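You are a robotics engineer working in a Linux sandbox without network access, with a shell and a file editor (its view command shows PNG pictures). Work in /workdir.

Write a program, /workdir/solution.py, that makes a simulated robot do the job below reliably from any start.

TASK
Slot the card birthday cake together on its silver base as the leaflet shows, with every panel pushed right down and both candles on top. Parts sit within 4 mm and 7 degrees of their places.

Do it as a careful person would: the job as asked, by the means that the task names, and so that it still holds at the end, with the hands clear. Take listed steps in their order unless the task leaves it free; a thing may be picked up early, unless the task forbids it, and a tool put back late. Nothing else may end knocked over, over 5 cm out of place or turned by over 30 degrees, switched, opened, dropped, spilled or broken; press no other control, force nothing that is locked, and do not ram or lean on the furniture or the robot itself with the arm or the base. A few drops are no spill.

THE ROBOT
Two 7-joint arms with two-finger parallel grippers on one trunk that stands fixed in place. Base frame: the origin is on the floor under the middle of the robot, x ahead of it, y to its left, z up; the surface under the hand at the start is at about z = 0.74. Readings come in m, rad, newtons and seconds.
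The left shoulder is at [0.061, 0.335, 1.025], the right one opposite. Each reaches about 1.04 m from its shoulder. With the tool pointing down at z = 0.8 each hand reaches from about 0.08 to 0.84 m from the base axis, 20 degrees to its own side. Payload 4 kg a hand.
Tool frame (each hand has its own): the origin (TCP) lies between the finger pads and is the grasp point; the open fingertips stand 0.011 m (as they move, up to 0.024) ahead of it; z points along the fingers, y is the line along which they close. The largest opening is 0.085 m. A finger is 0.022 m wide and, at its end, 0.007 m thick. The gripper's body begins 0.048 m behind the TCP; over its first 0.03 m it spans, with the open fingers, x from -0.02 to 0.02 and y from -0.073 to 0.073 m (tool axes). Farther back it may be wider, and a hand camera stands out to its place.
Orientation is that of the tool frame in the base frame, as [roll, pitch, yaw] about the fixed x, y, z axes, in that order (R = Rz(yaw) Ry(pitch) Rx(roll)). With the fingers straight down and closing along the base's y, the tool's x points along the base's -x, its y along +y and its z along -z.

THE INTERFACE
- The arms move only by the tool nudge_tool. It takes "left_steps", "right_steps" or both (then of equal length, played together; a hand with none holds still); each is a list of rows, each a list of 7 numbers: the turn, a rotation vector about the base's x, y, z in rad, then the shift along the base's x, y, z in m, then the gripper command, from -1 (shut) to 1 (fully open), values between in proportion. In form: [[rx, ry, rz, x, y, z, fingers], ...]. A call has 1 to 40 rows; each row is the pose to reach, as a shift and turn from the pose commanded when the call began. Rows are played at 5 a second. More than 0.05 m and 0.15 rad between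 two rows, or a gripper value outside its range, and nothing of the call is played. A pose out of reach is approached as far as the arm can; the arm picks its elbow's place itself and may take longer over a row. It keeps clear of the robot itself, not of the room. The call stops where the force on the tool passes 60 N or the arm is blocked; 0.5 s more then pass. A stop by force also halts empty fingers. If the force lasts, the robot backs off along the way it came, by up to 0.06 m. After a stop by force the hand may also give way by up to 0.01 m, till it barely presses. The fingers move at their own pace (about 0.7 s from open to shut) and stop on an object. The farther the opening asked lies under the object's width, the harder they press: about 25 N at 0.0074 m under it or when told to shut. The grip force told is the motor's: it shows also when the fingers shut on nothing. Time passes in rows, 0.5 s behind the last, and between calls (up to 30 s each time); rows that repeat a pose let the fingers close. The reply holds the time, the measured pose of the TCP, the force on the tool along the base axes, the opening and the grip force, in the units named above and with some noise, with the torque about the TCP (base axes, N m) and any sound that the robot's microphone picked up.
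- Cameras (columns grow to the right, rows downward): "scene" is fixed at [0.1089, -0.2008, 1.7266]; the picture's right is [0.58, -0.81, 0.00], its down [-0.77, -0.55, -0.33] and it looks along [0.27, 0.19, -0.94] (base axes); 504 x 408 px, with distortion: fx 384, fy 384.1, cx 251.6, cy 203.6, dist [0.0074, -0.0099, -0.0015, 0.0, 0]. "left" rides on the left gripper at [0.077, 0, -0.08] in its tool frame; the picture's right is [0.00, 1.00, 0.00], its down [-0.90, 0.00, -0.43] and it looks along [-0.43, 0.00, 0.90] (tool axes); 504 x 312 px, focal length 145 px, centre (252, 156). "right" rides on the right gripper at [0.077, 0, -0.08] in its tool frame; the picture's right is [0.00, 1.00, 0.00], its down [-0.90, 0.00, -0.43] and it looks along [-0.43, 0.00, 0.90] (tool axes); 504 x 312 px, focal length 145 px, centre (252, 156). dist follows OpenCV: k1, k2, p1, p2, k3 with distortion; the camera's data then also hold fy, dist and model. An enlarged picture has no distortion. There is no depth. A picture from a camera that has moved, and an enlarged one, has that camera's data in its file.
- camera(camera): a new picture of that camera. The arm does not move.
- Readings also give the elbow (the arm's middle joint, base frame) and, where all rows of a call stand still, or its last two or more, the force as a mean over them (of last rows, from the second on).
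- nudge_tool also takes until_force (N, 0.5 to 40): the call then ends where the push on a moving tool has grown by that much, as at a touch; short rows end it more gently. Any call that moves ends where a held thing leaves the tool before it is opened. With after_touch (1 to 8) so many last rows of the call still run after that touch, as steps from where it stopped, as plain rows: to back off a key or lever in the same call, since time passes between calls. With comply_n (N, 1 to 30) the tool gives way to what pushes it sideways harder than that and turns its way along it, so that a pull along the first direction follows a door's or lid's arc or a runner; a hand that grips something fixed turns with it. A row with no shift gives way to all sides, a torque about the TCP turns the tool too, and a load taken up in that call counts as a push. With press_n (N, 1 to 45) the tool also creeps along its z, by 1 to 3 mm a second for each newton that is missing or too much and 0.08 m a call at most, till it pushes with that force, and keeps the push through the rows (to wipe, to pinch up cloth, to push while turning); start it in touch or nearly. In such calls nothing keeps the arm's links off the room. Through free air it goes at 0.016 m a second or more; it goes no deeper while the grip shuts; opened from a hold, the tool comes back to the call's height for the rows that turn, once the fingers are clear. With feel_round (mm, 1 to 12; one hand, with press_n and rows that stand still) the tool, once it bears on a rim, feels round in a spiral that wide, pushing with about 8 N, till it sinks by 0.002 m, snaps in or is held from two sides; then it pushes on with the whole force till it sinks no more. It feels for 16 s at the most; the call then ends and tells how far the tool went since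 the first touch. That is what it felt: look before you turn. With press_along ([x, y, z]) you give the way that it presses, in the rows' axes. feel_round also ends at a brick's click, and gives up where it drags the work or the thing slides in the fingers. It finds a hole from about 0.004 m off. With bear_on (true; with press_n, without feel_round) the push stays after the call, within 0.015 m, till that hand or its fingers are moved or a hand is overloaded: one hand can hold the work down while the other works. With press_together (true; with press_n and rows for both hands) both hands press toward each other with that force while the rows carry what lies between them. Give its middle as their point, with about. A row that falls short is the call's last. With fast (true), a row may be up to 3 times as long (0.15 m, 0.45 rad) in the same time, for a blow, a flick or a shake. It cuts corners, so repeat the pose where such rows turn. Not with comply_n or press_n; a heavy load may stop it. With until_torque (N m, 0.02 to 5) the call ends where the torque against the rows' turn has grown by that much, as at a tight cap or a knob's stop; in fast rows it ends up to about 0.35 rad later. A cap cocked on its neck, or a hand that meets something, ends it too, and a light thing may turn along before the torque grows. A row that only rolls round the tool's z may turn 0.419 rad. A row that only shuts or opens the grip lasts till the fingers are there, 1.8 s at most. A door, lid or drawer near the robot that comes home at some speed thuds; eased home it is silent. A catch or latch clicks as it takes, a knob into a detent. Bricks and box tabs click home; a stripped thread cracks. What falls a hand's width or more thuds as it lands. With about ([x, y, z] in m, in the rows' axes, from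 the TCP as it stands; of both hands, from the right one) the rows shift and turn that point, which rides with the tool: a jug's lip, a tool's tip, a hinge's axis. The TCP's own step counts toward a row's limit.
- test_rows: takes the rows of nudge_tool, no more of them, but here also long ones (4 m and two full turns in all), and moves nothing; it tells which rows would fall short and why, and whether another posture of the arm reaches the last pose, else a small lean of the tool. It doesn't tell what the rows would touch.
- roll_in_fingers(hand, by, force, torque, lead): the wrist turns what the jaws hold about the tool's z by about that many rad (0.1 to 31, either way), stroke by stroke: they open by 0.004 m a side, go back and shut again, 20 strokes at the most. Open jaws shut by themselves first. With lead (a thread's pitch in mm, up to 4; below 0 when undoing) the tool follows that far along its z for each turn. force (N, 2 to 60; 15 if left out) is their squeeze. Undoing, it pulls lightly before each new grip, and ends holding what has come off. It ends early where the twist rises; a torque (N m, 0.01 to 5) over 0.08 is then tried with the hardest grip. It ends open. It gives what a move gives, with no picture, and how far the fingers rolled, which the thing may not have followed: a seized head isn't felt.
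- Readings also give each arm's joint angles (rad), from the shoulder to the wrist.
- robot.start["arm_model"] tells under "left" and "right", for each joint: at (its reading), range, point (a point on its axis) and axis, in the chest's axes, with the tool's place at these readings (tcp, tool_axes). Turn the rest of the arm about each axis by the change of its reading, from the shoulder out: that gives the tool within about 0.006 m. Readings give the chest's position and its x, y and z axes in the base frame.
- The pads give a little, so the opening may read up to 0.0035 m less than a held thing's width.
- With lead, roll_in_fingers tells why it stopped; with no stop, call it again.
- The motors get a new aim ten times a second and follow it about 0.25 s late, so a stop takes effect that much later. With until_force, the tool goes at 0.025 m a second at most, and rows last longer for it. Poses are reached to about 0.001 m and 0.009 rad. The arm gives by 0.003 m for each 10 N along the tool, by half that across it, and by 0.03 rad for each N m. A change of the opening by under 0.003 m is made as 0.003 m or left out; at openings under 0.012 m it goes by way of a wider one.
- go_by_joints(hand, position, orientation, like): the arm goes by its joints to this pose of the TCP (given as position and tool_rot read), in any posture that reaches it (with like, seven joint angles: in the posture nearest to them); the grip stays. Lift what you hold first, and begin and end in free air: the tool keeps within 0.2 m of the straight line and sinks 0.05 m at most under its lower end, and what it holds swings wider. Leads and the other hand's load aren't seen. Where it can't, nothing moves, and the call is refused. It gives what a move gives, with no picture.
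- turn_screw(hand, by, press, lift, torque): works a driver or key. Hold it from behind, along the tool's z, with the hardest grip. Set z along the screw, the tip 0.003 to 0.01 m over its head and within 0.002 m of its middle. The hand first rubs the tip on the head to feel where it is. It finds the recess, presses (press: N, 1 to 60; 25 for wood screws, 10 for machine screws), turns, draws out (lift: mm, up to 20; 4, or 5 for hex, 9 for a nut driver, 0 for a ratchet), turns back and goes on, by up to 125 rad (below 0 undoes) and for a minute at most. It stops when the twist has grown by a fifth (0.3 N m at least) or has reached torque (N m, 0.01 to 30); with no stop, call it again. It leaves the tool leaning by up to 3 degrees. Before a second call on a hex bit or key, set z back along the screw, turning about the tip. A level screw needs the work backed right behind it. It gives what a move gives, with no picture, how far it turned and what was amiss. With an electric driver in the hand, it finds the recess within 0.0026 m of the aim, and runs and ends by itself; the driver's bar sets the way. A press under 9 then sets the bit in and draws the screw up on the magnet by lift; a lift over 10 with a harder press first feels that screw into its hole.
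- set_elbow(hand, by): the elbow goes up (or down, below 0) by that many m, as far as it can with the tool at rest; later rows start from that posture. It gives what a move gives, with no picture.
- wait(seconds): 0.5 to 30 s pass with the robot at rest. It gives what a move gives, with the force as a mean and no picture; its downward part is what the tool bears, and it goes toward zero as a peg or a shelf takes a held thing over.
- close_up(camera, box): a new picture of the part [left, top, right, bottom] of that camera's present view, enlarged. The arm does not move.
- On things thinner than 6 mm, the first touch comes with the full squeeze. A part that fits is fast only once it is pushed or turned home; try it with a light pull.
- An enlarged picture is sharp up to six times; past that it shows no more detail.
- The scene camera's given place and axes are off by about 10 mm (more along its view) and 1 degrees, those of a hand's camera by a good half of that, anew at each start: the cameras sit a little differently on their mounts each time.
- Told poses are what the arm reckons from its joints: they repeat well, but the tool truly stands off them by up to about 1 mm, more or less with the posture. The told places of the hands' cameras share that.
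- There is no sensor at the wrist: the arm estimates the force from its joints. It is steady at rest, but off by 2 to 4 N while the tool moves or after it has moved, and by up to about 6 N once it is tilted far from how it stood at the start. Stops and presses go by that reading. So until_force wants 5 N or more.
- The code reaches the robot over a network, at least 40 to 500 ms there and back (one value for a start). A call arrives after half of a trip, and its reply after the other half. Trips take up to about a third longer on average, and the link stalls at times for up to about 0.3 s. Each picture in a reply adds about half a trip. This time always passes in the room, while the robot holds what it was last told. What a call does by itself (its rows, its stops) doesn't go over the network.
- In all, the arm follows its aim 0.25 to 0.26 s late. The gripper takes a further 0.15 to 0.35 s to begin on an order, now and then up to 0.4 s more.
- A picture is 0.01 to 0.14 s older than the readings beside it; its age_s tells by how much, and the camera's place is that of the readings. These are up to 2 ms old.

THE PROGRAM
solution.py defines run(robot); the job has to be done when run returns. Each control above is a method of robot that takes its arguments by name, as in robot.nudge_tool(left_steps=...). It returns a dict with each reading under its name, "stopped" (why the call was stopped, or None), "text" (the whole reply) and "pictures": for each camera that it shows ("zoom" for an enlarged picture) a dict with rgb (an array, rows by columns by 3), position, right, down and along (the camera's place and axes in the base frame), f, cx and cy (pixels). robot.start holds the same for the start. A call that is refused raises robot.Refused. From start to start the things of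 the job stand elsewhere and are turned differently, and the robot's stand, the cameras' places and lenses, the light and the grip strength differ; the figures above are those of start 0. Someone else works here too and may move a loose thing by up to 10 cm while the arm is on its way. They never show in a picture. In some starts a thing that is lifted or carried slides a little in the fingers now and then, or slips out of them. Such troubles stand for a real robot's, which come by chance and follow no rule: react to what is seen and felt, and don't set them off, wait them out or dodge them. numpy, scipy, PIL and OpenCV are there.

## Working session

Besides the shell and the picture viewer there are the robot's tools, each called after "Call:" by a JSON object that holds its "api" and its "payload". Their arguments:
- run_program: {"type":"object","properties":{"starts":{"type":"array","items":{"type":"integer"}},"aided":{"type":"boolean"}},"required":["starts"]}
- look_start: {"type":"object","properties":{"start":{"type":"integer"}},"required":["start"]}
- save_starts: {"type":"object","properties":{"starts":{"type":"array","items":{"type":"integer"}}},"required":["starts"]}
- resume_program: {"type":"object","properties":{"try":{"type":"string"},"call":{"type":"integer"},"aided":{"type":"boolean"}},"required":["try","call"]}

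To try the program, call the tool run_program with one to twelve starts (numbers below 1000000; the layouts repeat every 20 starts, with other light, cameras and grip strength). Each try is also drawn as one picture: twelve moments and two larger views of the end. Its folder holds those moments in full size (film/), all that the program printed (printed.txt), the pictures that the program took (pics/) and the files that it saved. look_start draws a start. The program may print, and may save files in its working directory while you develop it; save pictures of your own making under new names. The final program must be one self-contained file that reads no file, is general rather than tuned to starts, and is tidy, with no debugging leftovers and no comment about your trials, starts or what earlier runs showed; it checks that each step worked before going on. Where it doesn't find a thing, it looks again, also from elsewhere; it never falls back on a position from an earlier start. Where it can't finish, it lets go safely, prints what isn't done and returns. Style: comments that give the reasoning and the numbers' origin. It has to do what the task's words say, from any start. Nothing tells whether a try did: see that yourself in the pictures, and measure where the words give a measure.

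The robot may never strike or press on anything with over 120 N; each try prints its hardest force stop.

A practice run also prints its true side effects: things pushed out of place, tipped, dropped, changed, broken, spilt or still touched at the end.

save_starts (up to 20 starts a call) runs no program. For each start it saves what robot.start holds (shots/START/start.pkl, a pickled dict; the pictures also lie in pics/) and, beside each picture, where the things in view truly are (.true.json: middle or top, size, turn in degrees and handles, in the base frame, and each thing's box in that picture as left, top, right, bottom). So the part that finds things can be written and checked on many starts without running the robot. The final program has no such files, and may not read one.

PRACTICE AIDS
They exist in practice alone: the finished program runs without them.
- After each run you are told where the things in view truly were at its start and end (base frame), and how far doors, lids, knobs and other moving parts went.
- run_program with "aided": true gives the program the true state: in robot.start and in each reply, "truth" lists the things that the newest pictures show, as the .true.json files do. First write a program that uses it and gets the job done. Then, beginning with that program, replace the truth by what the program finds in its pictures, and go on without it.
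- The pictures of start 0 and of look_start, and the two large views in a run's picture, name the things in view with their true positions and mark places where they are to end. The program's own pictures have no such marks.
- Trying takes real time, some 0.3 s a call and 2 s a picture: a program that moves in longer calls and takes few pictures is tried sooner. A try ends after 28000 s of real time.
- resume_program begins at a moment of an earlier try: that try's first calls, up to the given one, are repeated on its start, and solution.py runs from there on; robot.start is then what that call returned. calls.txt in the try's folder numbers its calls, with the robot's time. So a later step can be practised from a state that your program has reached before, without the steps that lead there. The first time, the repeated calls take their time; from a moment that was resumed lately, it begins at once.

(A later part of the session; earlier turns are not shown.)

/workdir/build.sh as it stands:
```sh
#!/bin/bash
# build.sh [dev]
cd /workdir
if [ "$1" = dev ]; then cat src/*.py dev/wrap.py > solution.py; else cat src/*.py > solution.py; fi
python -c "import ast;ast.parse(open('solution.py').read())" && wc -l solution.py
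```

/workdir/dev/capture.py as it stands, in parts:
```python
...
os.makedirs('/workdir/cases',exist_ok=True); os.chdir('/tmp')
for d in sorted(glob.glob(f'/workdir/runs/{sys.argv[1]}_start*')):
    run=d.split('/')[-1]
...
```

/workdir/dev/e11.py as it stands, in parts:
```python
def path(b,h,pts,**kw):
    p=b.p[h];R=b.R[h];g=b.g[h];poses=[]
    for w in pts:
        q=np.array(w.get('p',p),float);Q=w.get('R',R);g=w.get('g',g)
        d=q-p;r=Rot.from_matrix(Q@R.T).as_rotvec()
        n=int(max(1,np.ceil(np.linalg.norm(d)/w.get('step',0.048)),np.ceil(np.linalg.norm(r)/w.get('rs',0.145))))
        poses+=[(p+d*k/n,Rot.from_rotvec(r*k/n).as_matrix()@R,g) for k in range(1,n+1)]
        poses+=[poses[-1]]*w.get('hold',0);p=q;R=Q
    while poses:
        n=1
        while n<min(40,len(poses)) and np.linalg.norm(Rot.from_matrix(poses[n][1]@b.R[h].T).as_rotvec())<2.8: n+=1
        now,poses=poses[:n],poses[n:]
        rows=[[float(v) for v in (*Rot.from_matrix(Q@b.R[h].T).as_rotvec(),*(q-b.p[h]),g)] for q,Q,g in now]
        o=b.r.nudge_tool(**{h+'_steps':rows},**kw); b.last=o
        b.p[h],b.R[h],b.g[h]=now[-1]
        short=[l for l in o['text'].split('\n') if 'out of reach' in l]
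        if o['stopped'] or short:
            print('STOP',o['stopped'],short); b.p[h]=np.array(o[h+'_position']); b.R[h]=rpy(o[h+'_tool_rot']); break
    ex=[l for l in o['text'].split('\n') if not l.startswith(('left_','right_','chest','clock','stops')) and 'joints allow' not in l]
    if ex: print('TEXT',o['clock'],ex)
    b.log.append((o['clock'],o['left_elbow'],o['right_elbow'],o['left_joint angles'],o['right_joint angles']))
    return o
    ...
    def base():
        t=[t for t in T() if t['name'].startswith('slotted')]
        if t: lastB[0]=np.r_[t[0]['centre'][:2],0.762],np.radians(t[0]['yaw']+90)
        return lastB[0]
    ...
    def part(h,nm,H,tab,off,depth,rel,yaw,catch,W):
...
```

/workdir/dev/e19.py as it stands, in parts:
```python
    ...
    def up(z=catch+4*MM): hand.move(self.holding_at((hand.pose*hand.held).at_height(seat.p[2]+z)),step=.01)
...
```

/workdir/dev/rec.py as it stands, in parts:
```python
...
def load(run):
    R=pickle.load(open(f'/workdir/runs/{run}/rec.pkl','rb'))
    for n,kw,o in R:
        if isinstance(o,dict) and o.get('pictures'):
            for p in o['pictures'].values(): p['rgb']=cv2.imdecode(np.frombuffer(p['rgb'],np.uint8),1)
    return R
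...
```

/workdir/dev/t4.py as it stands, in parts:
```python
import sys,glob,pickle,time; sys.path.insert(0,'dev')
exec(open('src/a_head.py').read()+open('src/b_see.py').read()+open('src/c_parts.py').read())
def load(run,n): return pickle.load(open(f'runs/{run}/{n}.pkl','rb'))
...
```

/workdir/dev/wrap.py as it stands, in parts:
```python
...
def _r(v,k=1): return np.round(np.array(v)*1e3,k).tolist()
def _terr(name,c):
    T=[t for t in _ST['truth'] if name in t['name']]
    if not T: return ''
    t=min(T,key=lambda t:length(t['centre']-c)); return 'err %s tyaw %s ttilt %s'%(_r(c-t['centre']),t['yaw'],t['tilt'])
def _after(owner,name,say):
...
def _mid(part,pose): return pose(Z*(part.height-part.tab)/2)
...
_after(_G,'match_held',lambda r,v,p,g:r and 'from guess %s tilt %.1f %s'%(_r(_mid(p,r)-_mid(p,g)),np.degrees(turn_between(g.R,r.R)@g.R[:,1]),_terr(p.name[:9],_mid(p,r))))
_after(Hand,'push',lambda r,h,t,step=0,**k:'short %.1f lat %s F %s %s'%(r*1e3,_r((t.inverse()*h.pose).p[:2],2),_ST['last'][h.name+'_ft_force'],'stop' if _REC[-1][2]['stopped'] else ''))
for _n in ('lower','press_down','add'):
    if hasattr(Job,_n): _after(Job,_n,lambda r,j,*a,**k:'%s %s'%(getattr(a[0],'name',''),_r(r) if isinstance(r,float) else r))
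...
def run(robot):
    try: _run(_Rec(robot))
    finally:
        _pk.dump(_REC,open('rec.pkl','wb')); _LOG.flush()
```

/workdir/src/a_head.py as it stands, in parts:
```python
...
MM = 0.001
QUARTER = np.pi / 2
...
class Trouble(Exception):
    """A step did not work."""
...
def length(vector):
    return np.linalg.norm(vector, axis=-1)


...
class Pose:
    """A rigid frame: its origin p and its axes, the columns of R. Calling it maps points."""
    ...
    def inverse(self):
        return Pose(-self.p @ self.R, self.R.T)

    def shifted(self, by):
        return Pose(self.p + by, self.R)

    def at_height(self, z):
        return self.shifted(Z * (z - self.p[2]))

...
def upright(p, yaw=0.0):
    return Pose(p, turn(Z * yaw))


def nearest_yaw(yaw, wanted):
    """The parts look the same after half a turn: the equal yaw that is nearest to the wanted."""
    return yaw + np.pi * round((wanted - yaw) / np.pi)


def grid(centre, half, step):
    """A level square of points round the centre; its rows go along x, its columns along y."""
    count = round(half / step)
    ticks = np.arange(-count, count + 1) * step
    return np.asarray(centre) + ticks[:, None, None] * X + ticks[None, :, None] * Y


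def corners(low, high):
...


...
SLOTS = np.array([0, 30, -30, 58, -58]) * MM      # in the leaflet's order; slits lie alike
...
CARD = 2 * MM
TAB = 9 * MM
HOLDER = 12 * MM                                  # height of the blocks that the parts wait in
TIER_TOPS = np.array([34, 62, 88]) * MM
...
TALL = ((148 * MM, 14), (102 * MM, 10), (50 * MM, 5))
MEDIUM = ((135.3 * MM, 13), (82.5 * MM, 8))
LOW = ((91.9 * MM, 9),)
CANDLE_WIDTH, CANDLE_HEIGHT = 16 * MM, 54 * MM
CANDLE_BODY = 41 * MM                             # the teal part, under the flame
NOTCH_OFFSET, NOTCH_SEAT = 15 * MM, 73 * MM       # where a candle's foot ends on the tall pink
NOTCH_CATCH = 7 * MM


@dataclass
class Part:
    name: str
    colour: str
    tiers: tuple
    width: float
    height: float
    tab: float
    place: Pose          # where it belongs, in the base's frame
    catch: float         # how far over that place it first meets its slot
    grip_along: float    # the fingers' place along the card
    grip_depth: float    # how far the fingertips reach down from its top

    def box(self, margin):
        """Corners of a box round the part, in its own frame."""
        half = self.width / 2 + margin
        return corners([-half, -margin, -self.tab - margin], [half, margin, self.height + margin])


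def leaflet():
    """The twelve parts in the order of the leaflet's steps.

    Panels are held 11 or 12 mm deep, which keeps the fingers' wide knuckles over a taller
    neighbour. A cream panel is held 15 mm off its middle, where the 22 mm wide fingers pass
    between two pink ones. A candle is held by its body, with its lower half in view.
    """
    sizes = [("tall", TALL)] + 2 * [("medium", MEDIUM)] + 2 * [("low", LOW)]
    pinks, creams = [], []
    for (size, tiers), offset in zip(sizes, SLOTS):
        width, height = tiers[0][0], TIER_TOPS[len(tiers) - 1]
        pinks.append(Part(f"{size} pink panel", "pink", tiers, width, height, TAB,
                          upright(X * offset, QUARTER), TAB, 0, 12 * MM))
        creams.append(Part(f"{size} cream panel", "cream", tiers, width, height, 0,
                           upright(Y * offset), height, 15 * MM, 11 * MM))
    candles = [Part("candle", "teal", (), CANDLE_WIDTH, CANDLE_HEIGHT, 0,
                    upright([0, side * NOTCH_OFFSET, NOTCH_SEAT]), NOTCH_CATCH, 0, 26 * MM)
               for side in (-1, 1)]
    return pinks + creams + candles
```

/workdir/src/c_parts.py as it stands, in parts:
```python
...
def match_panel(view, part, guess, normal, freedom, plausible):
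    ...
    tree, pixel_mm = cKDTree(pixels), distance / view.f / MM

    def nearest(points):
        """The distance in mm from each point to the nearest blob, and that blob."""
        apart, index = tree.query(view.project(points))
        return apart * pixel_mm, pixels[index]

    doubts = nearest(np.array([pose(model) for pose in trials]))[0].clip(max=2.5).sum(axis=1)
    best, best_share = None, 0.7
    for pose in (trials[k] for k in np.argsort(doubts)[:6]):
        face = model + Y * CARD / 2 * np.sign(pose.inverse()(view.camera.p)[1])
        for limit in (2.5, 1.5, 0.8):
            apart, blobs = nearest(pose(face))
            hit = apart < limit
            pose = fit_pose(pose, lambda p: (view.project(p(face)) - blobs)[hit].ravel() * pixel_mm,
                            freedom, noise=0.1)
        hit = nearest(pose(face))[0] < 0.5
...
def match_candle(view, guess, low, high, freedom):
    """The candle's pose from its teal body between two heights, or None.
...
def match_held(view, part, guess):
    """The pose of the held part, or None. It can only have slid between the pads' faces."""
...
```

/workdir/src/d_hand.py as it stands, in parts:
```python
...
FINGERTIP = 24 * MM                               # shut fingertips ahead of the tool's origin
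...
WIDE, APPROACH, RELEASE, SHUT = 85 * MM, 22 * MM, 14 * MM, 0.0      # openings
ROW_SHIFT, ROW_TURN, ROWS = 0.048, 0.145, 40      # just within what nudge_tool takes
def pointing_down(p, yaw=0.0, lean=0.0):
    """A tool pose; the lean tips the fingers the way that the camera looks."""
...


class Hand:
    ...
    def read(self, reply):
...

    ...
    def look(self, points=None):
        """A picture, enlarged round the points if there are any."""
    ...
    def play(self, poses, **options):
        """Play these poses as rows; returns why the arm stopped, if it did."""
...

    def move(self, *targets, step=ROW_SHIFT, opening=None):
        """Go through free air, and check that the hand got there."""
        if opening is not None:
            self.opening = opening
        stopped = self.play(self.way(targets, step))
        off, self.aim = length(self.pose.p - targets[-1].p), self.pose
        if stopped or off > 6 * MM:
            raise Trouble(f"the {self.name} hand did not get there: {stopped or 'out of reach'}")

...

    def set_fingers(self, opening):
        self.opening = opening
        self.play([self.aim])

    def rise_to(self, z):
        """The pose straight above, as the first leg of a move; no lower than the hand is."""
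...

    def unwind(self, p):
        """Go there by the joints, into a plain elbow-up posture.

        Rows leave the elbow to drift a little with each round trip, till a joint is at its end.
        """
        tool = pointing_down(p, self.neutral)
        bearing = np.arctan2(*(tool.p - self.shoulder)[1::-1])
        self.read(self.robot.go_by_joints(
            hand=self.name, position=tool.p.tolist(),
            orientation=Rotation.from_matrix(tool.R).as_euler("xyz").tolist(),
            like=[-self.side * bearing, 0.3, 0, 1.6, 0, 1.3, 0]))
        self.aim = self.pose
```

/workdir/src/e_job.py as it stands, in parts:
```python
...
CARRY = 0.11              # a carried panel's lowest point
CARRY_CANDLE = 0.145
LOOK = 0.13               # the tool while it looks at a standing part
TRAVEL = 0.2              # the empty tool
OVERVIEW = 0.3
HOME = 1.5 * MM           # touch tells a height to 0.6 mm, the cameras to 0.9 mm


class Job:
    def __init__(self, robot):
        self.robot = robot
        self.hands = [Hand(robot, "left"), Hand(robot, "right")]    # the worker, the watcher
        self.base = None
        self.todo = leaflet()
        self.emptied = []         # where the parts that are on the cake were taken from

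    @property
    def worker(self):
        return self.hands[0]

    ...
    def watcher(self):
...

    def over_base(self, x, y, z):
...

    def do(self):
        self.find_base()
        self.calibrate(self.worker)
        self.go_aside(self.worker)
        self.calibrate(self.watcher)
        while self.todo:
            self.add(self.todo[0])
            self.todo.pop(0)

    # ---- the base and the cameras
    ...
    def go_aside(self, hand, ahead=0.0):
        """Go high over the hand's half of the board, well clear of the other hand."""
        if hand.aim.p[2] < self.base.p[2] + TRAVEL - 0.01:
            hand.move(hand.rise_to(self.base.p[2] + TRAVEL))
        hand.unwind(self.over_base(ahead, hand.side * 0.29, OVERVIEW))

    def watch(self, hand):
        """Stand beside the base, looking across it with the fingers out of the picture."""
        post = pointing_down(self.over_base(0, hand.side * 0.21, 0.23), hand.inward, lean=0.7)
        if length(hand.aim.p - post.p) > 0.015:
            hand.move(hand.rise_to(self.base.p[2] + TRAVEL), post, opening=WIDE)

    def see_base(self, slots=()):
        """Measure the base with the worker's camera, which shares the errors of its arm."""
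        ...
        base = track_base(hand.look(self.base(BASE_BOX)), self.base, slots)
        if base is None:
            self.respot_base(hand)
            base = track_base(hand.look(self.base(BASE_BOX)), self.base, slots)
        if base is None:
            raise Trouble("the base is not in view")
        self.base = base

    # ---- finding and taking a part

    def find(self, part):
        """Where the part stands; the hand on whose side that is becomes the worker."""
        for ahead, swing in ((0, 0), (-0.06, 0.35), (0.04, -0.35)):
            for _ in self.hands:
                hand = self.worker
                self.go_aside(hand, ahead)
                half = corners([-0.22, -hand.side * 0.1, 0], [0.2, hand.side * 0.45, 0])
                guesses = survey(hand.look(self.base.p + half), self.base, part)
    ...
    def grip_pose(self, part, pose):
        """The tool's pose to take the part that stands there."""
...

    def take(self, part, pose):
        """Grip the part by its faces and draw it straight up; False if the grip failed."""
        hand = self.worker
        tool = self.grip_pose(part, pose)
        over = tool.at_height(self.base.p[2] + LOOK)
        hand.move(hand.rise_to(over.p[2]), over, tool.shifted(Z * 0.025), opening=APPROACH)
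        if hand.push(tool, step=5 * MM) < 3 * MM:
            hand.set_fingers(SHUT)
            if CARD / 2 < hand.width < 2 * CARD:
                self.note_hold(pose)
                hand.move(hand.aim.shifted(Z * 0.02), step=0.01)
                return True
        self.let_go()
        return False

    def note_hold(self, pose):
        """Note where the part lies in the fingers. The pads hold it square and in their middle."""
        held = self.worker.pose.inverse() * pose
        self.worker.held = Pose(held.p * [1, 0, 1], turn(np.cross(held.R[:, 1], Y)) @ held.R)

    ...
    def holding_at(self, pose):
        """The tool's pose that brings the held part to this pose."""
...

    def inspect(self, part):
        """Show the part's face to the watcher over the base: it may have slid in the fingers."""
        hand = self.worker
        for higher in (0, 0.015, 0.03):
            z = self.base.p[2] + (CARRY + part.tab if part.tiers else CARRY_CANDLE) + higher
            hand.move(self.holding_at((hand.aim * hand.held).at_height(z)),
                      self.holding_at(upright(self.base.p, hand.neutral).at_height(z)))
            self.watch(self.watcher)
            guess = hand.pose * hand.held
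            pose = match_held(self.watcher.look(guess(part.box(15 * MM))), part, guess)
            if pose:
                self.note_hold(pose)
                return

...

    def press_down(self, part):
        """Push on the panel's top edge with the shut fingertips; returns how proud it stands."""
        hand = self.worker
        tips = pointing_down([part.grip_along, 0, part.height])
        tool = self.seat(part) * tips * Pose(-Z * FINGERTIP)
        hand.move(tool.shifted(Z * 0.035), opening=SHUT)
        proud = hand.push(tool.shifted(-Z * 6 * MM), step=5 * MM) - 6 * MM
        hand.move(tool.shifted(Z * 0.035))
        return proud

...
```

Call:
{"api": "run_program", "payload": {"starts": [43], "aided": true}}

```text
start 43: the program ran to its end; ended at 1220 s after 659 calls; force stops 0; side effects: none; picture: runs/026_start43/film.png
truly, at the start (base frame, m): low pink card panel middle [0.328, 0.305, 0.771], turned -90.0 degrees; medium pink card panel middle [0.497, 0.305, 0.785], turned -90.0 degrees; tall pink card panel middle [0.553, 0.305, 0.798], turned -90.0 degrees; medium pink card panel middle [0.441, 0.305, 0.785], turned -90.0 degrees; low pink card panel middle [0.384, 0.305, 0.771], turned -90.0 degrees; low cream card panel middle [0.384, -0.275, 0.767], turned -90.0 degrees; medium cream card panel middle [0.44, -0.275, 0.781], turned -90.0 degrees; tall cream card panel middle [0.552, -0.275, 0.794], turned -90.0 degrees; medium cream card panel middle [0.496, -0.275, 0.781], turned -90.0 degrees; low cream card panel middle [0.328, -0.275, 0.767], turned -90.0 degrees; card candle middle [0.325, 0.055, 0.777], turned -90.0 degrees; card candle middle [0.325, -0.025, 0.777], turned -90.0 degrees; birthday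 cake leaflet middle [0.747, -0.069, 0.873], turned -98.0 degrees; slotted silver base middle [0.465, 0.015, 0.756], turned -90.0 degrees; blue project board middle [0.44, 0.015, 0.751], turned -90.0 degrees
truly, at the end (base frame, m): low pink card panel middle [0.418, 0.0, 0.774], turned -90.0 degrees; medium pink card panel middle [0.506, -0.001, 0.788], turned -90.0 degrees; tall pink card panel middle [0.476, -0.001, 0.801], turned -90.0 degrees; medium pink card panel middle [0.446, 0.0, 0.788], turned -90.0 degrees; low pink card panel middle [0.534, -0.001, 0.774], turned -90.0 degrees; low cream card panel middle [0.476, 0.057, 0.779], turned 0.0 degrees; medium cream card panel middle [0.476, -0.031, 0.793], turned 0.0 degrees; tall cream card panel middle [0.476, -0.001, 0.806], turned 0.0 degrees; medium cream card panel middle [0.476, 0.029, 0.793], turned 0.0 degrees; low cream card panel middle [0.476, -0.059, 0.779], turned 0.0 degrees; card candle middle [0.476, -0.015, 0.862], turned 180.0 degrees; card candle middle [0.476, 0.015, 0.862], turned 180.0 degrees; birthday cake leaflet middle [0.747, -0.069, 0.873], turned -98.0 degrees; blue project board middle [0.44, 0.015, 0.751], turned -90.0 degrees; slotted silver base middle [0.476, -0.001, 0.756], turned -90.0 degrees
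The cake is built.
```

```bash
cd /workdir; grep -E "EXP|TROUBLE" runs/026_start43/log.txt | cut -c8-330 | sed 's/EXP //; s/ panel//'
```

```text
bias [0.01, -0.68, 0.0]
tall pink tap (0, 0) at [0.1, -0.1] h-catch -3.9 dt 1.5 base [-0.2, -0.0, 0.0] 
tall pink tap (1, 0) at [0.8, 0.0] h-catch -2.8 dt 1.5 base [-0.1, 0.2, 0.0] 
tall pink tap (-1, 0) at [-1.0, -0.4] h-catch -3.8 dt 1.6 base [-0.6, -0.1, 0.0] 
tall pink tap (1.6, 0) at [0.6, -0.3] h-catch -2.8 dt 1.5 base [-0.4, 0.1, 0.0] 
tall pink tap (-1.6, 0) at [-0.9, -0.4] h-catch -4.6 dt 1.5 base [-0.5, 0.7, 0.0] 
tall pink tap (2.4, 0) at [1.4, 0.1] h-catch -2.5 dt 1.6 base [-0.3, -0.1, 0.0] 
tall pink tap (0, 0.6) at [-0.1, 0.7] h-catch -3.7 dt 1.5 base [0.3, 0.1, 0.0] 
tall pink tap (0, -0.6) at [0.3, -0.6] h-catch -0.1 dt 1.6 base [-0.3, 0.0, 0.0] 
tall pink tap (0, 1.1) at [0.0, 0.5] h-catch -4.3 dt 1.5 base [0.0, -0.1, 0.0] 
tall pink tap (0, -1.1) at [0.8, -0.8] h-catch -0.0 dt 1.6 base [0.2, 0.0, 0.0] 
tall pink feel (0, 1.3) at [-1.7, 4.2] h-catch -9.2 dt 19.4 base [2.5, -0.0, 0.0] None | the left tool went since the first touch: [0.0028, 0.0017, -0.0004]
tall pink feel (1.5, -1.3) at [0.5, -0.6] h-catch -9.5 dt 9.5 base [-0.4, -0.6, 0.0] stopped in row 2 (left hand): it sank and bears again, or is held from two sides; the commanded pose is now the measured one | the left tool went since the first touch: [-0.0004, 0.0015, -0.009] stopped in row 2 (left hand): it 
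tall pink feel (-2, 0) at [-4.5, 2.7] h-catch -9.7 dt 19.7 base [2.0, 3.9, 0.0] None | the left tool went since the first touch: [0.0026, 0.0027, -0.0004]
tall pink feel (0, -2) at [-0.7, -0.2] h-catch -10.0 dt 17.8 base [-0.5, 0.1, 0.0] stopped in row 2 (left hand): it sank and bears again, or is held from two sides; the commanded pose is now the measured one | the left tool went since the first touch: [0.0015, 0.0013, -0.0092] stopped in row 2 (left hand): it sa
tall pink wig (0, 1.3) at [-0.1, 2.5] h-catch -1.0 dt 10.2 base [0.1, -0.2, 0.0]  r0.8 r1.5 r2.2
tall pink wig (1.5, -1.3) at [1.2, -1.1] h-catch -1.1 dt 10.3 base [-0.1, 0.2, 0.0]  r0.8 r1.5 r2.2
tall pink wig (-2, 0) at [-2.1, -0.1] h-catch -3.2 dt 1.6 base [-0.3, 0.3, 0.0] 
tall pink wig (0, -2) at [-0.2, -0.6] h-catch -1.1 dt 10.3 base [0.3, -0.0, 0.0]  r0.8 r1.5 r2.2
bias [1.04, 0.36, 0.0]
medium cream tap (0, 0) at [-0.8, 0.3] h-catch -4.3 dt 1.7 base [0.1, 0.1, 0.0] 
medium cream tap (1, 0) at [0.8, -0.3] h-catch -3.6 dt 1.5 base [0.1, 0.0, 0.0] 
medium cream tap (-1, 0) at [-0.9, -0.2] h-catch -4.1 dt 1.6 base [-0.3, -0.2, 0.0] 
medium cream tap (1.6, 0) at [2.0, 0.6] h-catch -4.8 dt 1.7 base [-0.0, 0.0, 0.0] 
medium cream tap (-1.6, 0) at [-1.7, 0.3] h-catch -3.7 dt 1.7 base [0.2, -0.1, 0.0] 
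medium cream tap (2.4, 0) at [2.8, 0.2] h-catch -4.4 dt 1.7 base [0.1, -0.0, 0.0] 
medium cream tap (0, 0.6) at [-0.1, 0.6] h-catch -4.2 dt 1.7 base [0.1, 0.0, 0.0] 
medium cream tap (0, -0.6) at [-0.1, -0.4] h-catch -4.5 dt 1.6 base [0.1, 0.2, 0.0] 
medium cream tap (0, 1.1) at [0.4, 1.1] h-catch -4.4 dt 1.7 base [-0.1, -0.6, 0.0] 
medium cream tap (0, -1.1) at [0.4, -1.3] h-catch -4.7 dt 1.6 base [0.3, 0.4, 0.0] 
medium cream feel (0, 1.3) at [-0.7, 3.3] h-catch -62.2 dt 22.5 base [-0.7, -4.0, 0.0] None | the right tool went since the first touch: [0.0011, -0.004, -0.0002]
medium cream feel (1.5, -1.3) at [-1.6, 2.7] h-catch -62.4 dt 11.4 base [2.3, -1.9, 0.0] stopped in row 2 (right hand): it sank and bears again, or is held from two sides; the commanded pose is now the measured one | the right tool went since the first touch: [0.0019, -0.0035, -0.0307] stopped in row 2 (right ha
medium cream feel (-2, 0) at [1.5, 3.8] h-catch -62.4 dt 15.0 base [-0.2, -2.5, 0.0] stopped in row 2 (right hand): it sank and bears again, or is held from two sides; the commanded pose is now the measured one | the right tool went since the first touch: [-0.0042, -0.0038, -0.0307] stopped in row 2 (right hand)
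medium cream feel (0, -2) at [-1.5, 2.6] h-catch -62.6 dt 11.3 base [2.6, -1.7, 0.0] stopped in row 2 (right hand): it sank and bears again, or is held from two sides; the commanded pose is now the measured one | the right tool went since the first touch: [0.0017, -0.0044, -0.0307] stopped in row 2 (right hand):
medium cream wig (0, 1.3) at [-0.2, 1.1] h-catch -2.4 dt 1.6 base [-0.1, -0.3, 0.0] 
medium cream wig (1.5, -1.3) at [1.7, -1.8] h-catch -3.2 dt 1.6 base [-0.1, 0.0, 0.0] 
medium cream wig (-2, 0) at [-1.5, -0.1] h-catch -3.3 dt 1.5 base [0.0, 0.0, 0.0] 
medium cream wig (0, -2) at [0.4, -1.5] h-catch -3.1 dt 1.6 base [0.1, -0.0, 0.0] 
bias [1.44, -0.53, 0.0]
candle tap (0, 0) at [0.4, -0.3] h-catch -4.8 dt 1.5 base [-0.0, -0.1, 0.0] 
candle tap (1, 0) at [1.6, 0.3] h-catch -3.8 dt 1.6 base [-0.2, -0.2, 0.0] 
candle tap (-1, 0) at [-2.0, -0.4] h-catch 0.4 dt 1.6 base [0.1, 0.1, 0.0] 
candle tap (1.6, 0) at [1.8, 0.1] h-catch -4.4 dt 1.6 base [-0.0, -0.0, 0.0] 
candle tap (-1.6, 0) at [-3.0, 0.2] h-catch 0.4 dt 1.6 base [-0.1, 0.0, 0.0] 
candle tap (2.4, 0) at [2.1, 0.3] h-catch -3.7 dt 1.6 base [0.1, -0.2, 0.0] 
candle tap (0, 0.6) at [-0.2, 0.8] h-catch -3.7 dt 1.5 base [0.1, -0.0, 0.0] 
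candle tap (0, -0.6) at [0.3, -0.5] h-catch -3.7 dt 1.5 base [0.0, -0.0, 0.0] 
candle tap (0, 1.1) at [-0.4, 0.5] h-catch -4.5 dt 1.6 base [0.3, -0.1, 0.0] 
candle tap (0, -1.1) at [-0.5, -0.6] h-catch -4.0 dt 1.5 base [-0.3, 0.0, 0.0] 
candle feel (0, 1.3) at [-1.3, 3.4] h-catch -8.0 dt 19.4 base [1.8, -4.0, 0.0] None | the right tool went since the first touch: [0.0008, -0.0022, -0.0001]
candle feel (1.5, -1.3) at [-0.7, 4.8] h-catch -8.1 dt 7.9 base [0.9, -3.6, 0.0] stopped in row 2 (right hand): it sank and bears again, or is held from two sides; the commanded pose is now the measured one | the right tool went since the first touch: [0.0003, -0.0061, -0.0069] stopped in row 2 (right hand): it sank a
candle feel (-2, 0) at [-3.8, 2.1] h-catch 0.1 dt 19.0 base [1.0, -2.1, 0.0] None | the right tool went since the first touch: [0.0004, -0.0027, -0.0001]
candle feel (0, -2) at [-1.1, -1.3] h-catch -0.0 dt 18.9 base [-0.8, 0.3, 0.0] None | the right tool went since the first touch: [0.0002, -0.0011, -0.0001]
candle wig (0, 1.3) at [-0.1, 1.3] h-catch -2.8 dt 1.6 base [0.0, 0.1, 0.0] 
candle wig (1.5, -1.3) at [0.9, -0.4] h-catch -1.3 dt 10.3 base [0.2, -0.1, 0.0]  r0.8 r1.5 r2.2
candle wig (-2, 0) at [-1.9, 0.2] h-catch -2.7 dt 1.6 base [0.6, 0.1, 0.0] 
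candle wig (0, -2) at [-0.1, -1.5] h-catch -2.6 dt 1.6 base [-0.2, 0.7, 0.0] 
```

```bash
cd /workdir; python - <<'EOF'
import pickle,numpy as np
from scipy.spatial.transform import Rotation as Ro
np.set_printoptions(precision=2,suppress=True,linewidth=160)
A=[];RE=[]
for s in (24,27,28,34,11,25,30):
    R=pickle.load(open(f'runs/014_start{s}/rec.pkl','rb'))
    cmd={};e0={};cr={}
    for i,(n,k,o) in enumerate(R):
        if not isinstance(o,dict): continue
        if n=='go_by_joints':
            h=k['hand'];cmd[h]=np.array(k['position']); e0[h]=(np.array(o[h+'_position'])-cmd[h])*1e3; cr[h]=Ro.from_euler('xyz',k['orientation'])
        if n=='nudge_tool':
            h='right' if 'right_steps' in k else 'left'
            rows=np.array(k[h+'_steps']); cmd[h]=cmd[h]+rows[-1,3:6]; cr[h]=Ro.from_rotvec(rows[-1,:3])*cr[h]
            p=np.array(o[h+'_position'])
            if o['stopped']: e0[h]=None; continue
            if e0[h] is not None and abs(o[h+'_ft_force'][2])<2.5:
                A.append((e0[h],(p-cmd[h])*1e3)); RE.append((Ro.from_euler('xyz',o[h+'_tool_rot'])*cr[h].inv()).as_rotvec()*1e3)
A=np.array(A); ok=np.abs(A[:,1]).max(1)<1.5; print(len(A),ok.mean(),[round(np.polyfit(A[ok,0,c],A[ok,1,c],1)[0],2) for c in range(3)],A[ok,1].std(0))
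RE=np.array(RE)[ok]; print('rot err mrad',RE.mean(0),RE.std(0))
EOF
```

```text
853 0.9988276670574443 [np.float64(-0.08), np.float64(0.02), np.float64(0.04)] [0.32 0.3  0.3 ]
rot err mrad [ 0.13  0.03 -0.21] [2.37 2.24 2.39]
```

```bash
cd /workdir; python - <<'EOF'
import re
p='src/a_head.py'; s=open(p).read()
a=s.index('@dataclass\nclass Part')
s=s[:a]+'''@dataclass
class Part:
    name: str
    colour: str
    tiers: tuple
    width: float
    height: float
    tab: float
    place: Pose          # where it belongs, in the base's frame
    catch: float         # how far over that place it first meets its slot
    release: float       # how far over that place the fingers let go
    grip_along: float    # the fingers' place along the card
    grip_depth: float    # how far the fingertips reach down from its top

    def box(self, margin):
        """Corners of a box round the part, in its own frame."""
        half = self.width / 2 + margin
        return corners([-half, -margin, -self.tab - margin], [half, margin, self.height + margin])


def leaflet():
    """The twelve parts in the order of the leaflet's steps.

    The fingers' knuckles begin 39 mm behind the tips and must stay over the next panel, which
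    is up to 28 mm taller. So a panel is let go a little high, and then pushed down. A cream
    panel is held 15 mm off its middle, where the 22 mm wide fingers pass between two pink ones.
    A candle is held by its body, and let go just short of its seat: a push would bend the pink
    panel, which springs back and tips the candles.
    """
    sizes = [("tall", TALL)] + 2 * [("medium", MEDIUM)] + 2 * [("low", LOW)]
    pinks, creams = [], []
    for (size, tiers), offset in zip(sizes, SLOTS):
        width, height = tiers[0][0], TIER_TOPS[len(tiers) - 1]
        pinks.append(Part(f"{size} pink panel", "pink", tiers, width, height, TAB,
                          upright(X * offset, QUARTER), catch=TAB, release=4 * MM,
                          grip_along=0, grip_depth=15 * MM))
        creams.append(Part(f"{size} cream panel", "cream", tiers, width, height, 0,
                           upright(Y * offset), catch=height, release=7 * MM,
                           grip_along=15 * MM, grip_depth=17 * MM))
    candles = [Part("candle", "teal", (), CANDLE_WIDTH, CANDLE_HEIGHT, 0,
                    upright([0, side * NOTCH_OFFSET, NOTCH_SEAT]), catch=NOTCH_CATCH,
                    release=1.5 * MM, grip_along=0, grip_depth=26 * MM)
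               for side in (-1, 1)]
    return pinks + creams + candles


'''
s=s.replace('''NOTCH_CATCH = 7 * MM
''','''NOTCH_CATCH = 7 * MM

# How far off a part may be, along the card and across it, and still find its way in (measured
# by trying: tabs and slits have slanted corners, but the base's slots have none).
PLAY = {"pink": (2 * MM, 0.6 * MM), "cream": (2.5 * MM, 1.3 * MM), "teal": (1.6 * MM, MM)}
''')
open(p,'w').write(s)

p='src/d_hand.py'; s=open(p).read()
a=s.index('    def move(self'); b=s.index('    def set_fingers')
s=s[:a]+'''    def arrive(self, target, stopped):
        """Check that the hand got there; short of its aim, rows count from where it is."""
        off = length(self.pose.p - target.p)
        self.aim = self.pose if stopped or off > 1.5 * MM else target
        if stopped or off > 6 * MM:
            raise Trouble(f"the {self.name} hand did not get there: {stopped or 'out of reach'}")

    def move(self, *targets, step=ROW_SHIFT, opening=None):
        """Go through free air."""
        if opening is not None:
            self.opening = opening
        self.arrive(targets[-1], self.play(self.way(targets, step)))

    def push(self, *targets):
        """Go slowly, and stop at a push of 10 N; returns how far over the last target it ended."""
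        self.play(self.way(targets, step=5 * MM), until_force=10)
        return self.pose.p[2] - targets[-1].p[2]

'''+s[b:]
s=s.replace('''        self.read(self.robot.go_by_joints(
            hand=self.name, position=tool.p.tolist(),
            orientation=Rotation.from_matrix(tool.R).as_euler("xyz").tolist(),
            like=[-self.side * bearing, 0.3, 0, 1.6, 0, 1.3, 0]))
        self.aim = self.pose
''','''        reply = self.robot.go_by_joints(
            hand=self.name, position=tool.p.tolist(),
            orientation=Rotation.from_matrix(tool.R).as_euler("xyz").tolist(),
            like=[-self.side * bearing, 0.3, 0, 1.6, 0, 1.3, 0])
        self.read(reply)
        self.arrive(tool, reply["stopped"])
''')
open(p,'w').write(s)

p='src/e_job.py'; s=open(p).read()
s=s.replace('''HOME = 1.5 * MM           # touch tells a height to 0.6 mm, the cameras to 0.9 mm

''','''

class Aim:
    """How likely a slot is to lie so far off where it was seen, along the card and across it.

    The cameras are good to about 1 mm. Most of that error is the same from one part to the
    next, so what the taps tell is kept for the next part of the kind.
    """
    STEP = 0.1 * MM

    def __init__(self, play):
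        self.play = np.array(play)
        self.offsets = grid([0, 0, 0], 4 * MM, self.STEP)
        self.chance = np.exp(-(length(self.offsets) / MM) ** 2 / 2)

    def best(self):
        catches = ndimage.gaussian_filter(self.chance, 0.6 * self.play / self.STEP, mode="constant")
        return self.offsets[np.unravel_index(catches.argmax(), catches.shape)]

    def note(self, offset, went_in):
        fits = 0.9 * np.exp(-length((self.offsets - offset)[..., :2] / self.play) ** 4) + 0.02
        self.chance *= fits if went_in else 1 - fits
        if went_in:
            self.chance = ndimage.gaussian_filter(self.chance, 0.5 * MM / self.STEP)

''')
s=s.replace('''        self.emptied = []         # where the parts that are on the cake were taken from
''','''        self.emptied = []         # where the parts that are on the cake were taken from
        self.aims = {colour: Aim(play) for colour, play in PLAY.items()}
''')
s=s.replace('''        while self.todo:
            self.add(self.todo[0])
            self.todo.pop(0)
''','''        candles = [part for part in self.todo if not part.tiers]
        while self.todo:
            self.add(self.todo[0])
            self.todo.pop(0)
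        self.stand_up(candles)
''')
s=s.replace('''        if hand.aim.p[2] < self.base.p[2] + TRAVEL - 0.01:
            hand.move(hand.rise_to(self.base.p[2] + TRAVEL))
''','''        clear = self.base.p[2] + TRAVEL + 0.03    # going by the joints, it may sink by 0.05
        if hand.aim.p[2] < clear - 0.01:
            hand.move(hand.rise_to(clear))
''')
s=s.replace('''    def watch(self, hand):
        """Stand beside the base, looking across it with the fingers out of the picture."""
        post = pointing_down(self.over_base(0, hand.side * 0.21, 0.23), hand.inward, lean=0.7)
''','''    def watch(self, hand, swing=0.0):
        """Stand beside the base, looking across it with the fingers out of the picture."""
        post = upright(self.base.p, swing) * pointing_down([0, hand.side * 0.21, 0.23],
                                                           hand.inward, lean=0.7)
''')
s=s.replace('''    # ---- finding and taking a part
''','''    def see_slots(self):
        """Measure the base's turn too: from over its middle, all the empty slots are in view."""
        hand = self.worker
        slots = np.array([part.place.p[0] for part in self.todo if part.colour == "pink"])
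        if len(slots):
            over = pointing_down(self.over_base(0, 0, TRAVEL), self.seat(self.todo[0]).yaw)
            hand.move(hand.rise_to(over.p[2]), over)
            self.see_base(slots)

    # ---- finding and taking a part
''')
a=s.index('    def take(self'); b=s.index('    def note_hold')
s=s[:a]+'''    def take(self, part, pose):
        """Grip the standing part by its faces; False if the grip failed."""
        hand = self.worker
        tool = self.grip_pose(part, pose)
        over = tool.at_height(self.base.p[2] + LOOK)
        hand.move(hand.rise_to(over.p[2]), over, tool.shifted(Z * (part.grip_depth + 10 * MM)),
                  opening=APPROACH)
        if hand.push(tool) < 3 * MM:
            hand.set_fingers(SHUT)
            if CARD / 2 < hand.width < 2 * CARD:
                self.note_hold(pose)
                return True
        self.let_go()
        return False

'''+s[b:]
a=s.index('    def inspect(self')
s=s[:a]+'''    def carry(self, part, pose):
        """Draw the held part straight up, gently at first, and bring it high over this pose."""
        hand = self.worker
        z = self.base.p[2] + (CARRY + part.tab if part.tiers else CARRY_CANDLE)
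        now = hand.aim * hand.held
        way = [now.shifted(Z * 8 * MM), now.at_height(z), pose.at_height(z)]
        hand.move(*map(self.holding_at, way))

    def inspect(self, part):
        """Show the part's face to the watcher over the base, to see how it lies in the fingers."""
        hand = self.worker
        self.carry(part, upright(self.base.p, hand.neutral))
        for swing in (0, 0.3, -0.3):
            self.watch(self.watcher, swing)
            guess = hand.pose * hand.held
            pose = match_held(self.watcher.look(guess(part.box(20 * MM))), part, guess)
            if pose:
                self.note_hold(pose)
                return

    def seat(self, part):
        """The part's place on the base, turned the way round that suits the wrist."""
        place = self.base * part.place
        return upright(place.p, nearest_yaw(place.yaw, self.worker.side * 2.5 * QUARTER))

    def lower(self, seat, catch, release, aim):
        """Tap with the held part till its slot takes it, and lower it; True if it is in.

        A tap asks for 4 mm more than the slot's mouth allows, which makes about 6 N. Heights
        are good to about 1 mm, so a part that bears 2 mm early has slid in the fingers.
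        """
        hand = self.worker
        for _ in range(5):
            offset = aim.best()
            over, tap, end = (self.holding_at(seat * Pose(offset + Z * height))
                              for height in (catch + 3 * MM, catch - 4 * MM, release))
            over_mouth = hand.push(over, over, tap) - 4 * MM
            if over_mouth > 2 * MM:
                return False
            aim.note(offset, went_in=over_mouth < -2 * MM)
            if over_mouth < -2 * MM:
                # A cream panel's last crossing lies 17 mm over its seat.
                return hand.push(end) + release < 14 * MM
        return False

    def put_in(self, part):
        """Bring the held part into its place; True if it went in."""
        for attempt in range(4):
            if attempt:
                self.inspect(part)
                self.see_slots()
            self.carry(part, self.seat(part))
            self.see_base()
            # However far it may have slid in the fingers, it hangs clear at this height.
            clear = part.catch + part.grip_depth + 3 * MM
            self.worker.move(self.holding_at(self.seat(part).shifted(Z * clear)))
            self.see_base()
            if self.lower(self.seat(part), part.catch, part.release, self.aims[part.colour]):
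                return True
        return False

    def put_back(self, part, pose):
        """Stand the held part in its holder again."""
        self.carry(part, pose)
        self.worker.move(self.holding_at(pose.shifted(Z * (HOLDER + part.grip_depth + 3 * MM))))
        self.lower(pose, HOLDER, 0, Aim(PLAY["pink"]))

    def let_go(self):
        """Take any push off, open just enough, and draw the fingers straight up."""
        hand = self.worker
        hand.held = None
        hand.play([hand.pose])
        hand.set_fingers(max(RELEASE, hand.opening))
        hand.move(hand.aim.shifted(Z * 0.035), step=0.02)

    def press_down(self, part):
        """Push on the panel's top edge with the shut fingertips; True if that edge is home.

        Touch tells a height to 0.6 mm and the cameras that of the base to 0.9 mm.
        """
        hand = self.worker
        tips = pointing_down([part.grip_along, 0, part.height])
        tool = self.seat(part) * tips * Pose(-Z * FINGERTIP)
        over = tool.shifted(Z * 0.025)
        hand.move(over.at_height(max(over.p[2], hand.aim.p[2])), over, opening=SHUT)
        proud = hand.push(tool.shifted(-Z * 6 * MM)) - 6 * MM
        hand.move(over)
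        return abs(proud) < 3 * MM

    def add(self, part):
        """Put one part on the cake, and check that it is there."""
        for _ in range(6):
            self.see_slots()
            pose = self.find(part)
            self.watch(self.watcher)
            wanted = self.worker.side * (2.5 if part.tiers else 1.5) * QUARTER
            pose = upright(pose.p, nearest_yaw(pose.yaw, wanted))
            if not self.take(part, pose):
                continue
            try:
                if not self.put_in(part):
                    self.put_back(part, pose)
                    self.let_go()
                    continue
            except Slipped:
                # Over its place it may have dropped right in; else it has to be found anew.
                if length((self.worker.pose.p - self.seat(part).p)[:2]) > 0.06:
                    continue
            self.let_go()
            if self.press_down(part) if part.tiers else self.see_candle(part):
                self.emptied.append(pose.p)
                return
        raise Trouble("it would not go into its place")

    # ---- the candles

    def see_candle(self, part):
        """The pose of the candle on the cake, or None. Seen aslant, the two stand side by side."""
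        hand = self.worker
        seat = self.base * part.place
        for swing in (0.6, -0.6):
            self.watch(hand, swing)
            pose = match_candle(hand.look(seat(part.box(15 * MM))), seat, 17 * MM, CANDLE_BODY,
                                [5 * MM, 0, 4 * MM, 0, 0.2, 0])
            if pose and abs(pose.p[2] - seat.p[2]) < 3.5 * MM:
                return pose
        return None

    def stand_up(self, candles):
        """See that the candles stand upright, and right those that lean.

        A candle balances on the pink panel's edge within 3 degrees, or tips over to 9.
        """
        shifts = np.zeros(len(candles))
        for _ in range(8):
            poses = [self.see_candle(part) for part in candles]
            if not all(poses):
                raise Trouble("a candle is not in its place")
            leans = np.array([pose.R[:, 2] @ self.base.R[:, 0] for pose in poses])
            worst = abs(leans).argmax()
            if abs(leans[worst]) < np.radians(4.5):
                return
            self.cage(candles[worst], shifts[worst])
            shifts[worst] -= np.sign(leans[worst]) * MM
        raise Trouble("a candle leans")

    def cage(self, part, shift):
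        """Bring the fingers up to both edges of a candle, 1.5 mm short of squeezing it."""
        hand = self.worker
        tips = (self.base * part.place)([shift, 0, CANDLE_BODY - 8 * MM])
        tool = pointing_down(tips + Z * FINGERTIP, self.base.yaw + hand.inward)
        hand.move(tool.at_height(self.base.p[2] + TRAVEL), tool.shifted(Z * 0.03), opening=40 * MM)
        if hand.push(tool) < 3 * MM:
            hand.set_fingers(CANDLE_WIDTH + 1.5 * MM)
            hand.set_fingers(30 * MM)
        self.let_go()

    def finish(self):
        for hand in self.hands:
            self.go_aside(hand)


def run(robot):
    job = Job(robot)
    try:
        job.do()
        print("The cake is built.")
    except (Trouble, robot.Refused) as trouble:
        print(f"Stopped: {trouble}.")
        print("Not done: " + ", ".join(part.name for part in job.todo))
    job.finish()
'''
open(p,'w').write(s)

p='src/c_parts.py'; s=open(p).read()
s=s.replace("best, best_share = None, 0.7","best, best_share = None, 0.6")
open(p,'w').write(s)

p='dev/wrap.py'; s=open(p).read()
s=s.replace("""_after(Hand,'push',lambda r,h,t,step=0,**k:'short %.1f lat %s F %s %s'%(r*1e3,_r((t.inverse()*h.pose).p[:2],2),""","""_after(Aim,'note',lambda r,a,o,went_in:'%s %s'%(_r(o[:2]),went_in))
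_after(Job,'see_candle',lambda r,j,p:r and 'at %s lean %.1f %s'%(_r(r.p-(j.base*p.place).p),np.degrees(r.R[0,2]),_terr('candle',_mid(p,r))))
_after(Hand,'push',lambda r,h,*t,**k:'short %.1f lat %s F %s %s'%(r*1e3,_r((t[-1].inverse()*h.pose).p[:2],2),""")
s=s.replace("('lower','press_down','add')","('lower','press_down','add','take','put_back','cage')")
s=s.replace("""        _pk.dump(_REC""","""        _pk.dump(_REC""")
open(p,'w').write(s)
EOF
cat > dev/summ.py <<'EOF'
"""Summary of dev runs: python dev/summ.py 014"""
import sys,glob,re,pickle,numpy as np
for d in sorted(glob.glob(f'/workdir/runs/{sys.argv[1]}_start*'),key=lambda d:int(d.split('start')[1])):
    L=open(d+'/log.txt').read().split('\n'); R=pickle.load(open(d+'/rec.pkl','rb'))
    O=[o for n,k,o in R if isinstance(o,dict) and 'left_elbow' in o]
    taps=[];n=0;press=[];t0=0;held=[]
    for i,l in enumerate(L):
        if ' note ' in l: n+=1
        if ' take ' in l: t0=float(l.split()[0])
        if ' note ' in l and 'True' in l: held.append(float(l.split()[0])-t0)
        if ' lower ' in l: taps.append('%d%s'%(n,'' if 'True' in l else 'x')); n=0
        if ' press_down ' in l: press.append('%.1f'%(float(L[i-1].split('short')[1].split()[0])-6))
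    lean=[re.search(r'lean (\S+)',l).group(1) for l in L if 'see_candle' in l and 'lean' in l]
    print('==',d.split('/')[-1],'t=%d'%O[-1]['clock'],open(d+'/printed.txt').read().strip()[:150].replace('\n',' | '))
    print('   taps',' '.join(taps),'| press',' '.join(press),'| lean',' '.join(lean),'| held %.1f'%np.mean(held or [0]))
    for l in L:
        e=re.search(r'err \[(.*?)\]',l); bad=e and max(abs(float(v)) for v in e.group(1).split(','))>3
        if bad or re.search('TROUBLE|STOP|TEXT|REFUSED|match_held|put_back|cage|logfail|(take|press_down) .*False|(match_\\w+|track_base|see_candle) None',l): print('  ',l[:170])
EOF
./build.sh dev
```

```text
1163 solution.py
```

Call:
{"api": "run_program", "payload": {"starts": [27,28,34], "aided": true}}

```text
start 27: the program crashed; ended at 438 s after 260 calls; force stops 0; side effects: none; picture: runs/027_start27/film.png
truly, at the start (base frame, m): low pink card panel middle [0.428, 0.305, 0.771], turned -90.0 degrees; medium pink card panel middle [0.597, 0.305, 0.785], turned -90.0 degrees; tall pink card panel middle [0.653, 0.305, 0.798], turned -90.0 degrees; medium pink card panel middle [0.541, 0.305, 0.785], turned -90.0 degrees; low pink card panel middle [0.484, 0.305, 0.771], turned -90.0 degrees; low cream card panel middle [0.484, -0.275, 0.767], turned -90.0 degrees; medium cream card panel middle [0.54, -0.275, 0.781], turned -90.0 degrees; tall cream card panel middle [0.652, -0.275, 0.794], turned -90.0 degrees; medium cream card panel middle [0.596, -0.275, 0.781], turned -90.0 degrees; low cream card panel middle [0.428, -0.275, 0.767], turned -90.0 degrees; card candle middle [0.425, 0.055, 0.777], turned -90.0 degrees; card candle middle [0.425, -0.025, 0.777], turned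 -90.0 degrees; slotted silver base middle [0.565, 0.015, 0.756], turned -90.0 degrees; blue project board middle [0.54, 0.015, 0.751], turned -90.0 degrees; birthday cake leaflet middle [0.851, -0.047, 0.873], turned -95.0 degrees
truly, at the end (base frame, m): low pink card panel middle [0.507, 0.015, 0.774], turned -90.0 degrees; medium pink card panel middle [0.595, 0.015, 0.788], turned -90.0 degrees; tall pink card panel middle [0.565, 0.015, 0.801], turned -90.0 degrees; medium pink card panel middle [0.535, 0.015, 0.788], turned -90.0 degrees; low pink card panel middle [0.623, 0.015, 0.774], turned -90.0 degrees; low cream card panel middle [0.565, 0.073, 0.779], turned 0.0 degrees; medium cream card panel middle [0.566, -0.015, 0.793], turned 0.0 degrees; tall cream card panel middle [0.565, 0.015, 0.806], turned 0.0 degrees; medium cream card panel middle [0.565, 0.045, 0.793], turned 0.0 degrees; low cream card panel middle [0.566, -0.043, 0.779], turned 0.0 degrees; card candle middle [0.566, 0.0, 0.862], turned -180.0 degrees; card candle middle [0.425, -0.025, 0.777], turned -90.0 degrees; birthday cake leaflet middle [0.851, -0.047, 0.873], turned -95.0 degrees; slotted silver base middle [0.565, 0.015, 0.756], turned -90.0 degrees; blue project board middle [0.54, 0.015, 0.751], turned -90.0 degrees
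Stopped: the right hand did not get there: out of reach.
Not done: candle, candle
Traceback (most recent call last):
  File "solution.py", line 1161, in run
    try: _run(_Rec(robot))
         ~~~~^^^^^^^^^^^^^
  File "solution.py", line 1098, in run
    job.finish()
    ~~~~~~~~~~^^
  File "solution.py", line 1087, in finish
    self.go_aside(hand)
    ~~~~~~~~~~~~~^^^^^^
  File "solution.py", line 820, in go_aside
    hand.move(hand.rise_to(clear))
    ~~~~~~~~~^^^^^^^^^^^^^^^^^^^^^
  File "solution.py", line 674, in move
    self.arrive(targets[-1], self.play(self.way(targets, step)))
    ~~~~~~~~~~~^^^^^^^^^^^^^^^^^^^^^^^^^^^^^^^^^^^^^^^^^^^^^^^^^
  File "solution.py", line 668, in arrive
    raise Trouble(f"the {self.name} hand did not get there: {stopped or 'out of reach'}")
<run_path>.Trouble: the right hand did not get there: out of reach

start 28: the program ran to its end; ended at 173 s after 97 calls; force stops 0; side effects: none; picture: runs/027_start28/film.png
truly, at the start (base frame, m): low pink card panel middle [0.428, 0.305, 0.771], turned -90.0 degrees; medium pink card panel middle [0.597, 0.305, 0.785], turned -90.0 degrees; tall pink card panel middle [0.653, 0.305, 0.798], turned -90.0 degrees; medium pink card panel middle [0.541, 0.305, 0.785], turned -90.0 degrees; low pink card panel middle [0.484, 0.305, 0.771], turned -90.0 degrees; low cream card panel middle [0.484, -0.275, 0.767], turned -90.0 degrees; medium cream card panel middle [0.54, -0.275, 0.781], turned -90.0 degrees; tall cream card panel middle [0.652, -0.275, 0.794], turned -90.0 degrees; medium cream card panel middle [0.596, -0.275, 0.781], turned -90.0 degrees; low cream card panel middle [0.428, -0.275, 0.767], turned -90.0 degrees; card candle middle [0.425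, 0.055, 0.777], turned -90.0 degrees; card candle middle [0.425, -0.025, 0.777], turned -90.0 degrees; slotted silver base middle [0.565, 0.015, 0.756], turned -90.0 degrees; blue project board middle [0.54, 0.015, 0.751], turned -90.0 degrees
truly, at the end (base frame, m): low pink card panel middle [0.428, 0.305, 0.771], turned -90.0 degrees; medium pink card panel middle [0.556, 0.194, 0.751], turned -89.0 degrees; tall pink card panel middle [0.565, 0.015, 0.801], turned -90.0 degrees; medium pink card panel middle [0.541, 0.305, 0.785], turned -90.0 degrees; low pink card panel middle [0.484, 0.305, 0.771], turned -90.0 degrees; low cream card panel middle [0.484, -0.275, 0.767], turned -90.0 degrees; medium cream card panel middle [0.54, -0.275, 0.781], turned -90.0 degrees; tall cream card panel middle [0.652, -0.275, 0.794], turned -90.0 degrees; medium cream card panel middle [0.596, -0.275, 0.781], turned -90.0 degrees; low cream card panel middle [0.428, -0.275, 0.767], turned -90.0 degrees; card candle middle [0.425, 0.055, 0.777], turned -90.0 degrees; card candle middle [0.425, -0.025, 0.777], turned -90.0 degrees; slotted silver base middle [0.565, 0.015, 0.756], turned -90.0 degrees; blue project board middle [0.54, 0.015, 0.751], turned -90.0 degrees; birthday cake leaflet middle [0.817, 0.012, 0.873], turned -90.0 degrees
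Stopped: it was not found standing on the board.
Not done: medium pink panel, medium pink panel, low pink panel, low pink panel, tall cream panel, medium cream panel, medium cream panel, low cream panel, low cream panel, candle, candle

start 34: the program ran to its end; ended at 489 s after 280 calls; force stops 0; side effects: none; picture: runs/027_start34/film.png
truly, at the start (base frame, m): low pink card panel middle [0.278, 0.305, 0.771], turned -90.0 degrees; medium pink card panel middle [0.447, 0.305, 0.785], turned -90.0 degrees; tall pink card panel middle [0.503, 0.305, 0.798], turned -90.0 degrees; medium pink card panel middle [0.391, 0.305, 0.785], turned -90.0 degrees; low pink card panel middle [0.334, 0.305, 0.771], turned -90.0 degrees; low cream card panel middle [0.334, -0.275, 0.767], turned -90.0 degrees; medium cream card panel middle [0.39, -0.275, 0.781], turned -90.0 degrees; tall cream card panel middle [0.502, -0.275, 0.794], turned -90.0 degrees; medium cream card panel middle [0.446, -0.275, 0.781], turned -90.0 degrees; low cream card panel middle [0.278, -0.275, 0.767], turned -90.0 degrees; card candle middle [0.275, 0.055, 0.777], turned -90.0 degrees; card candle middle [0.275, -0.025, 0.777], turned -90.0 degrees; birthday cake leaflet middle [0.705, 0.075, 0.873], turned -83.0 degrees; slotted silver base middle [0.415, 0.015, 0.756], turned -90.0 degrees; blue project board middle [0.39, 0.015, 0.751], turned -90.0 degrees
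truly, at the end (base frame, m): low pink card panel middle [0.358, 0.018, 0.774], turned -91.0 degrees; medium pink card panel middle [0.445, 0.017, 0.788], turned -90.0 degrees; tall pink card panel middle [0.415, 0.017, 0.801], turned -90.0 degrees; medium pink card panel middle [0.385, 0.018, 0.788], turned -90.0 degrees; low pink card panel middle [0.474, 0.016, 0.774], turned -91.0 degrees; low cream card panel middle [0.416, 0.075, 0.779], turned -1.0 degrees; medium cream card panel middle [0.415, -0.013, 0.793], turned -1.0 degrees; tall cream card panel middle [0.416, 0.017, 0.806], turned -1.0 degrees; medium cream card panel middle [0.416, 0.047, 0.793], turned -1.0 degrees; low cream card panel middle [0.415, -0.041, 0.779], turned -1.0 degrees; card candle middle [0.415, 0.032, 0.862], turned -179.0 degrees; card candle middle [0.416, 0.002, 0.862], turned -179.0 degrees; slotted silver base middle [0.415, 0.017, 0.756], turned -91.0 degrees; blue project board middle [0.39, 0.015, 0.751], turned -90.0 degrees; birthday cake leaflet middle [0.705, 0.075, 0.873], turned -83.0 degrees
The cake is built.
```

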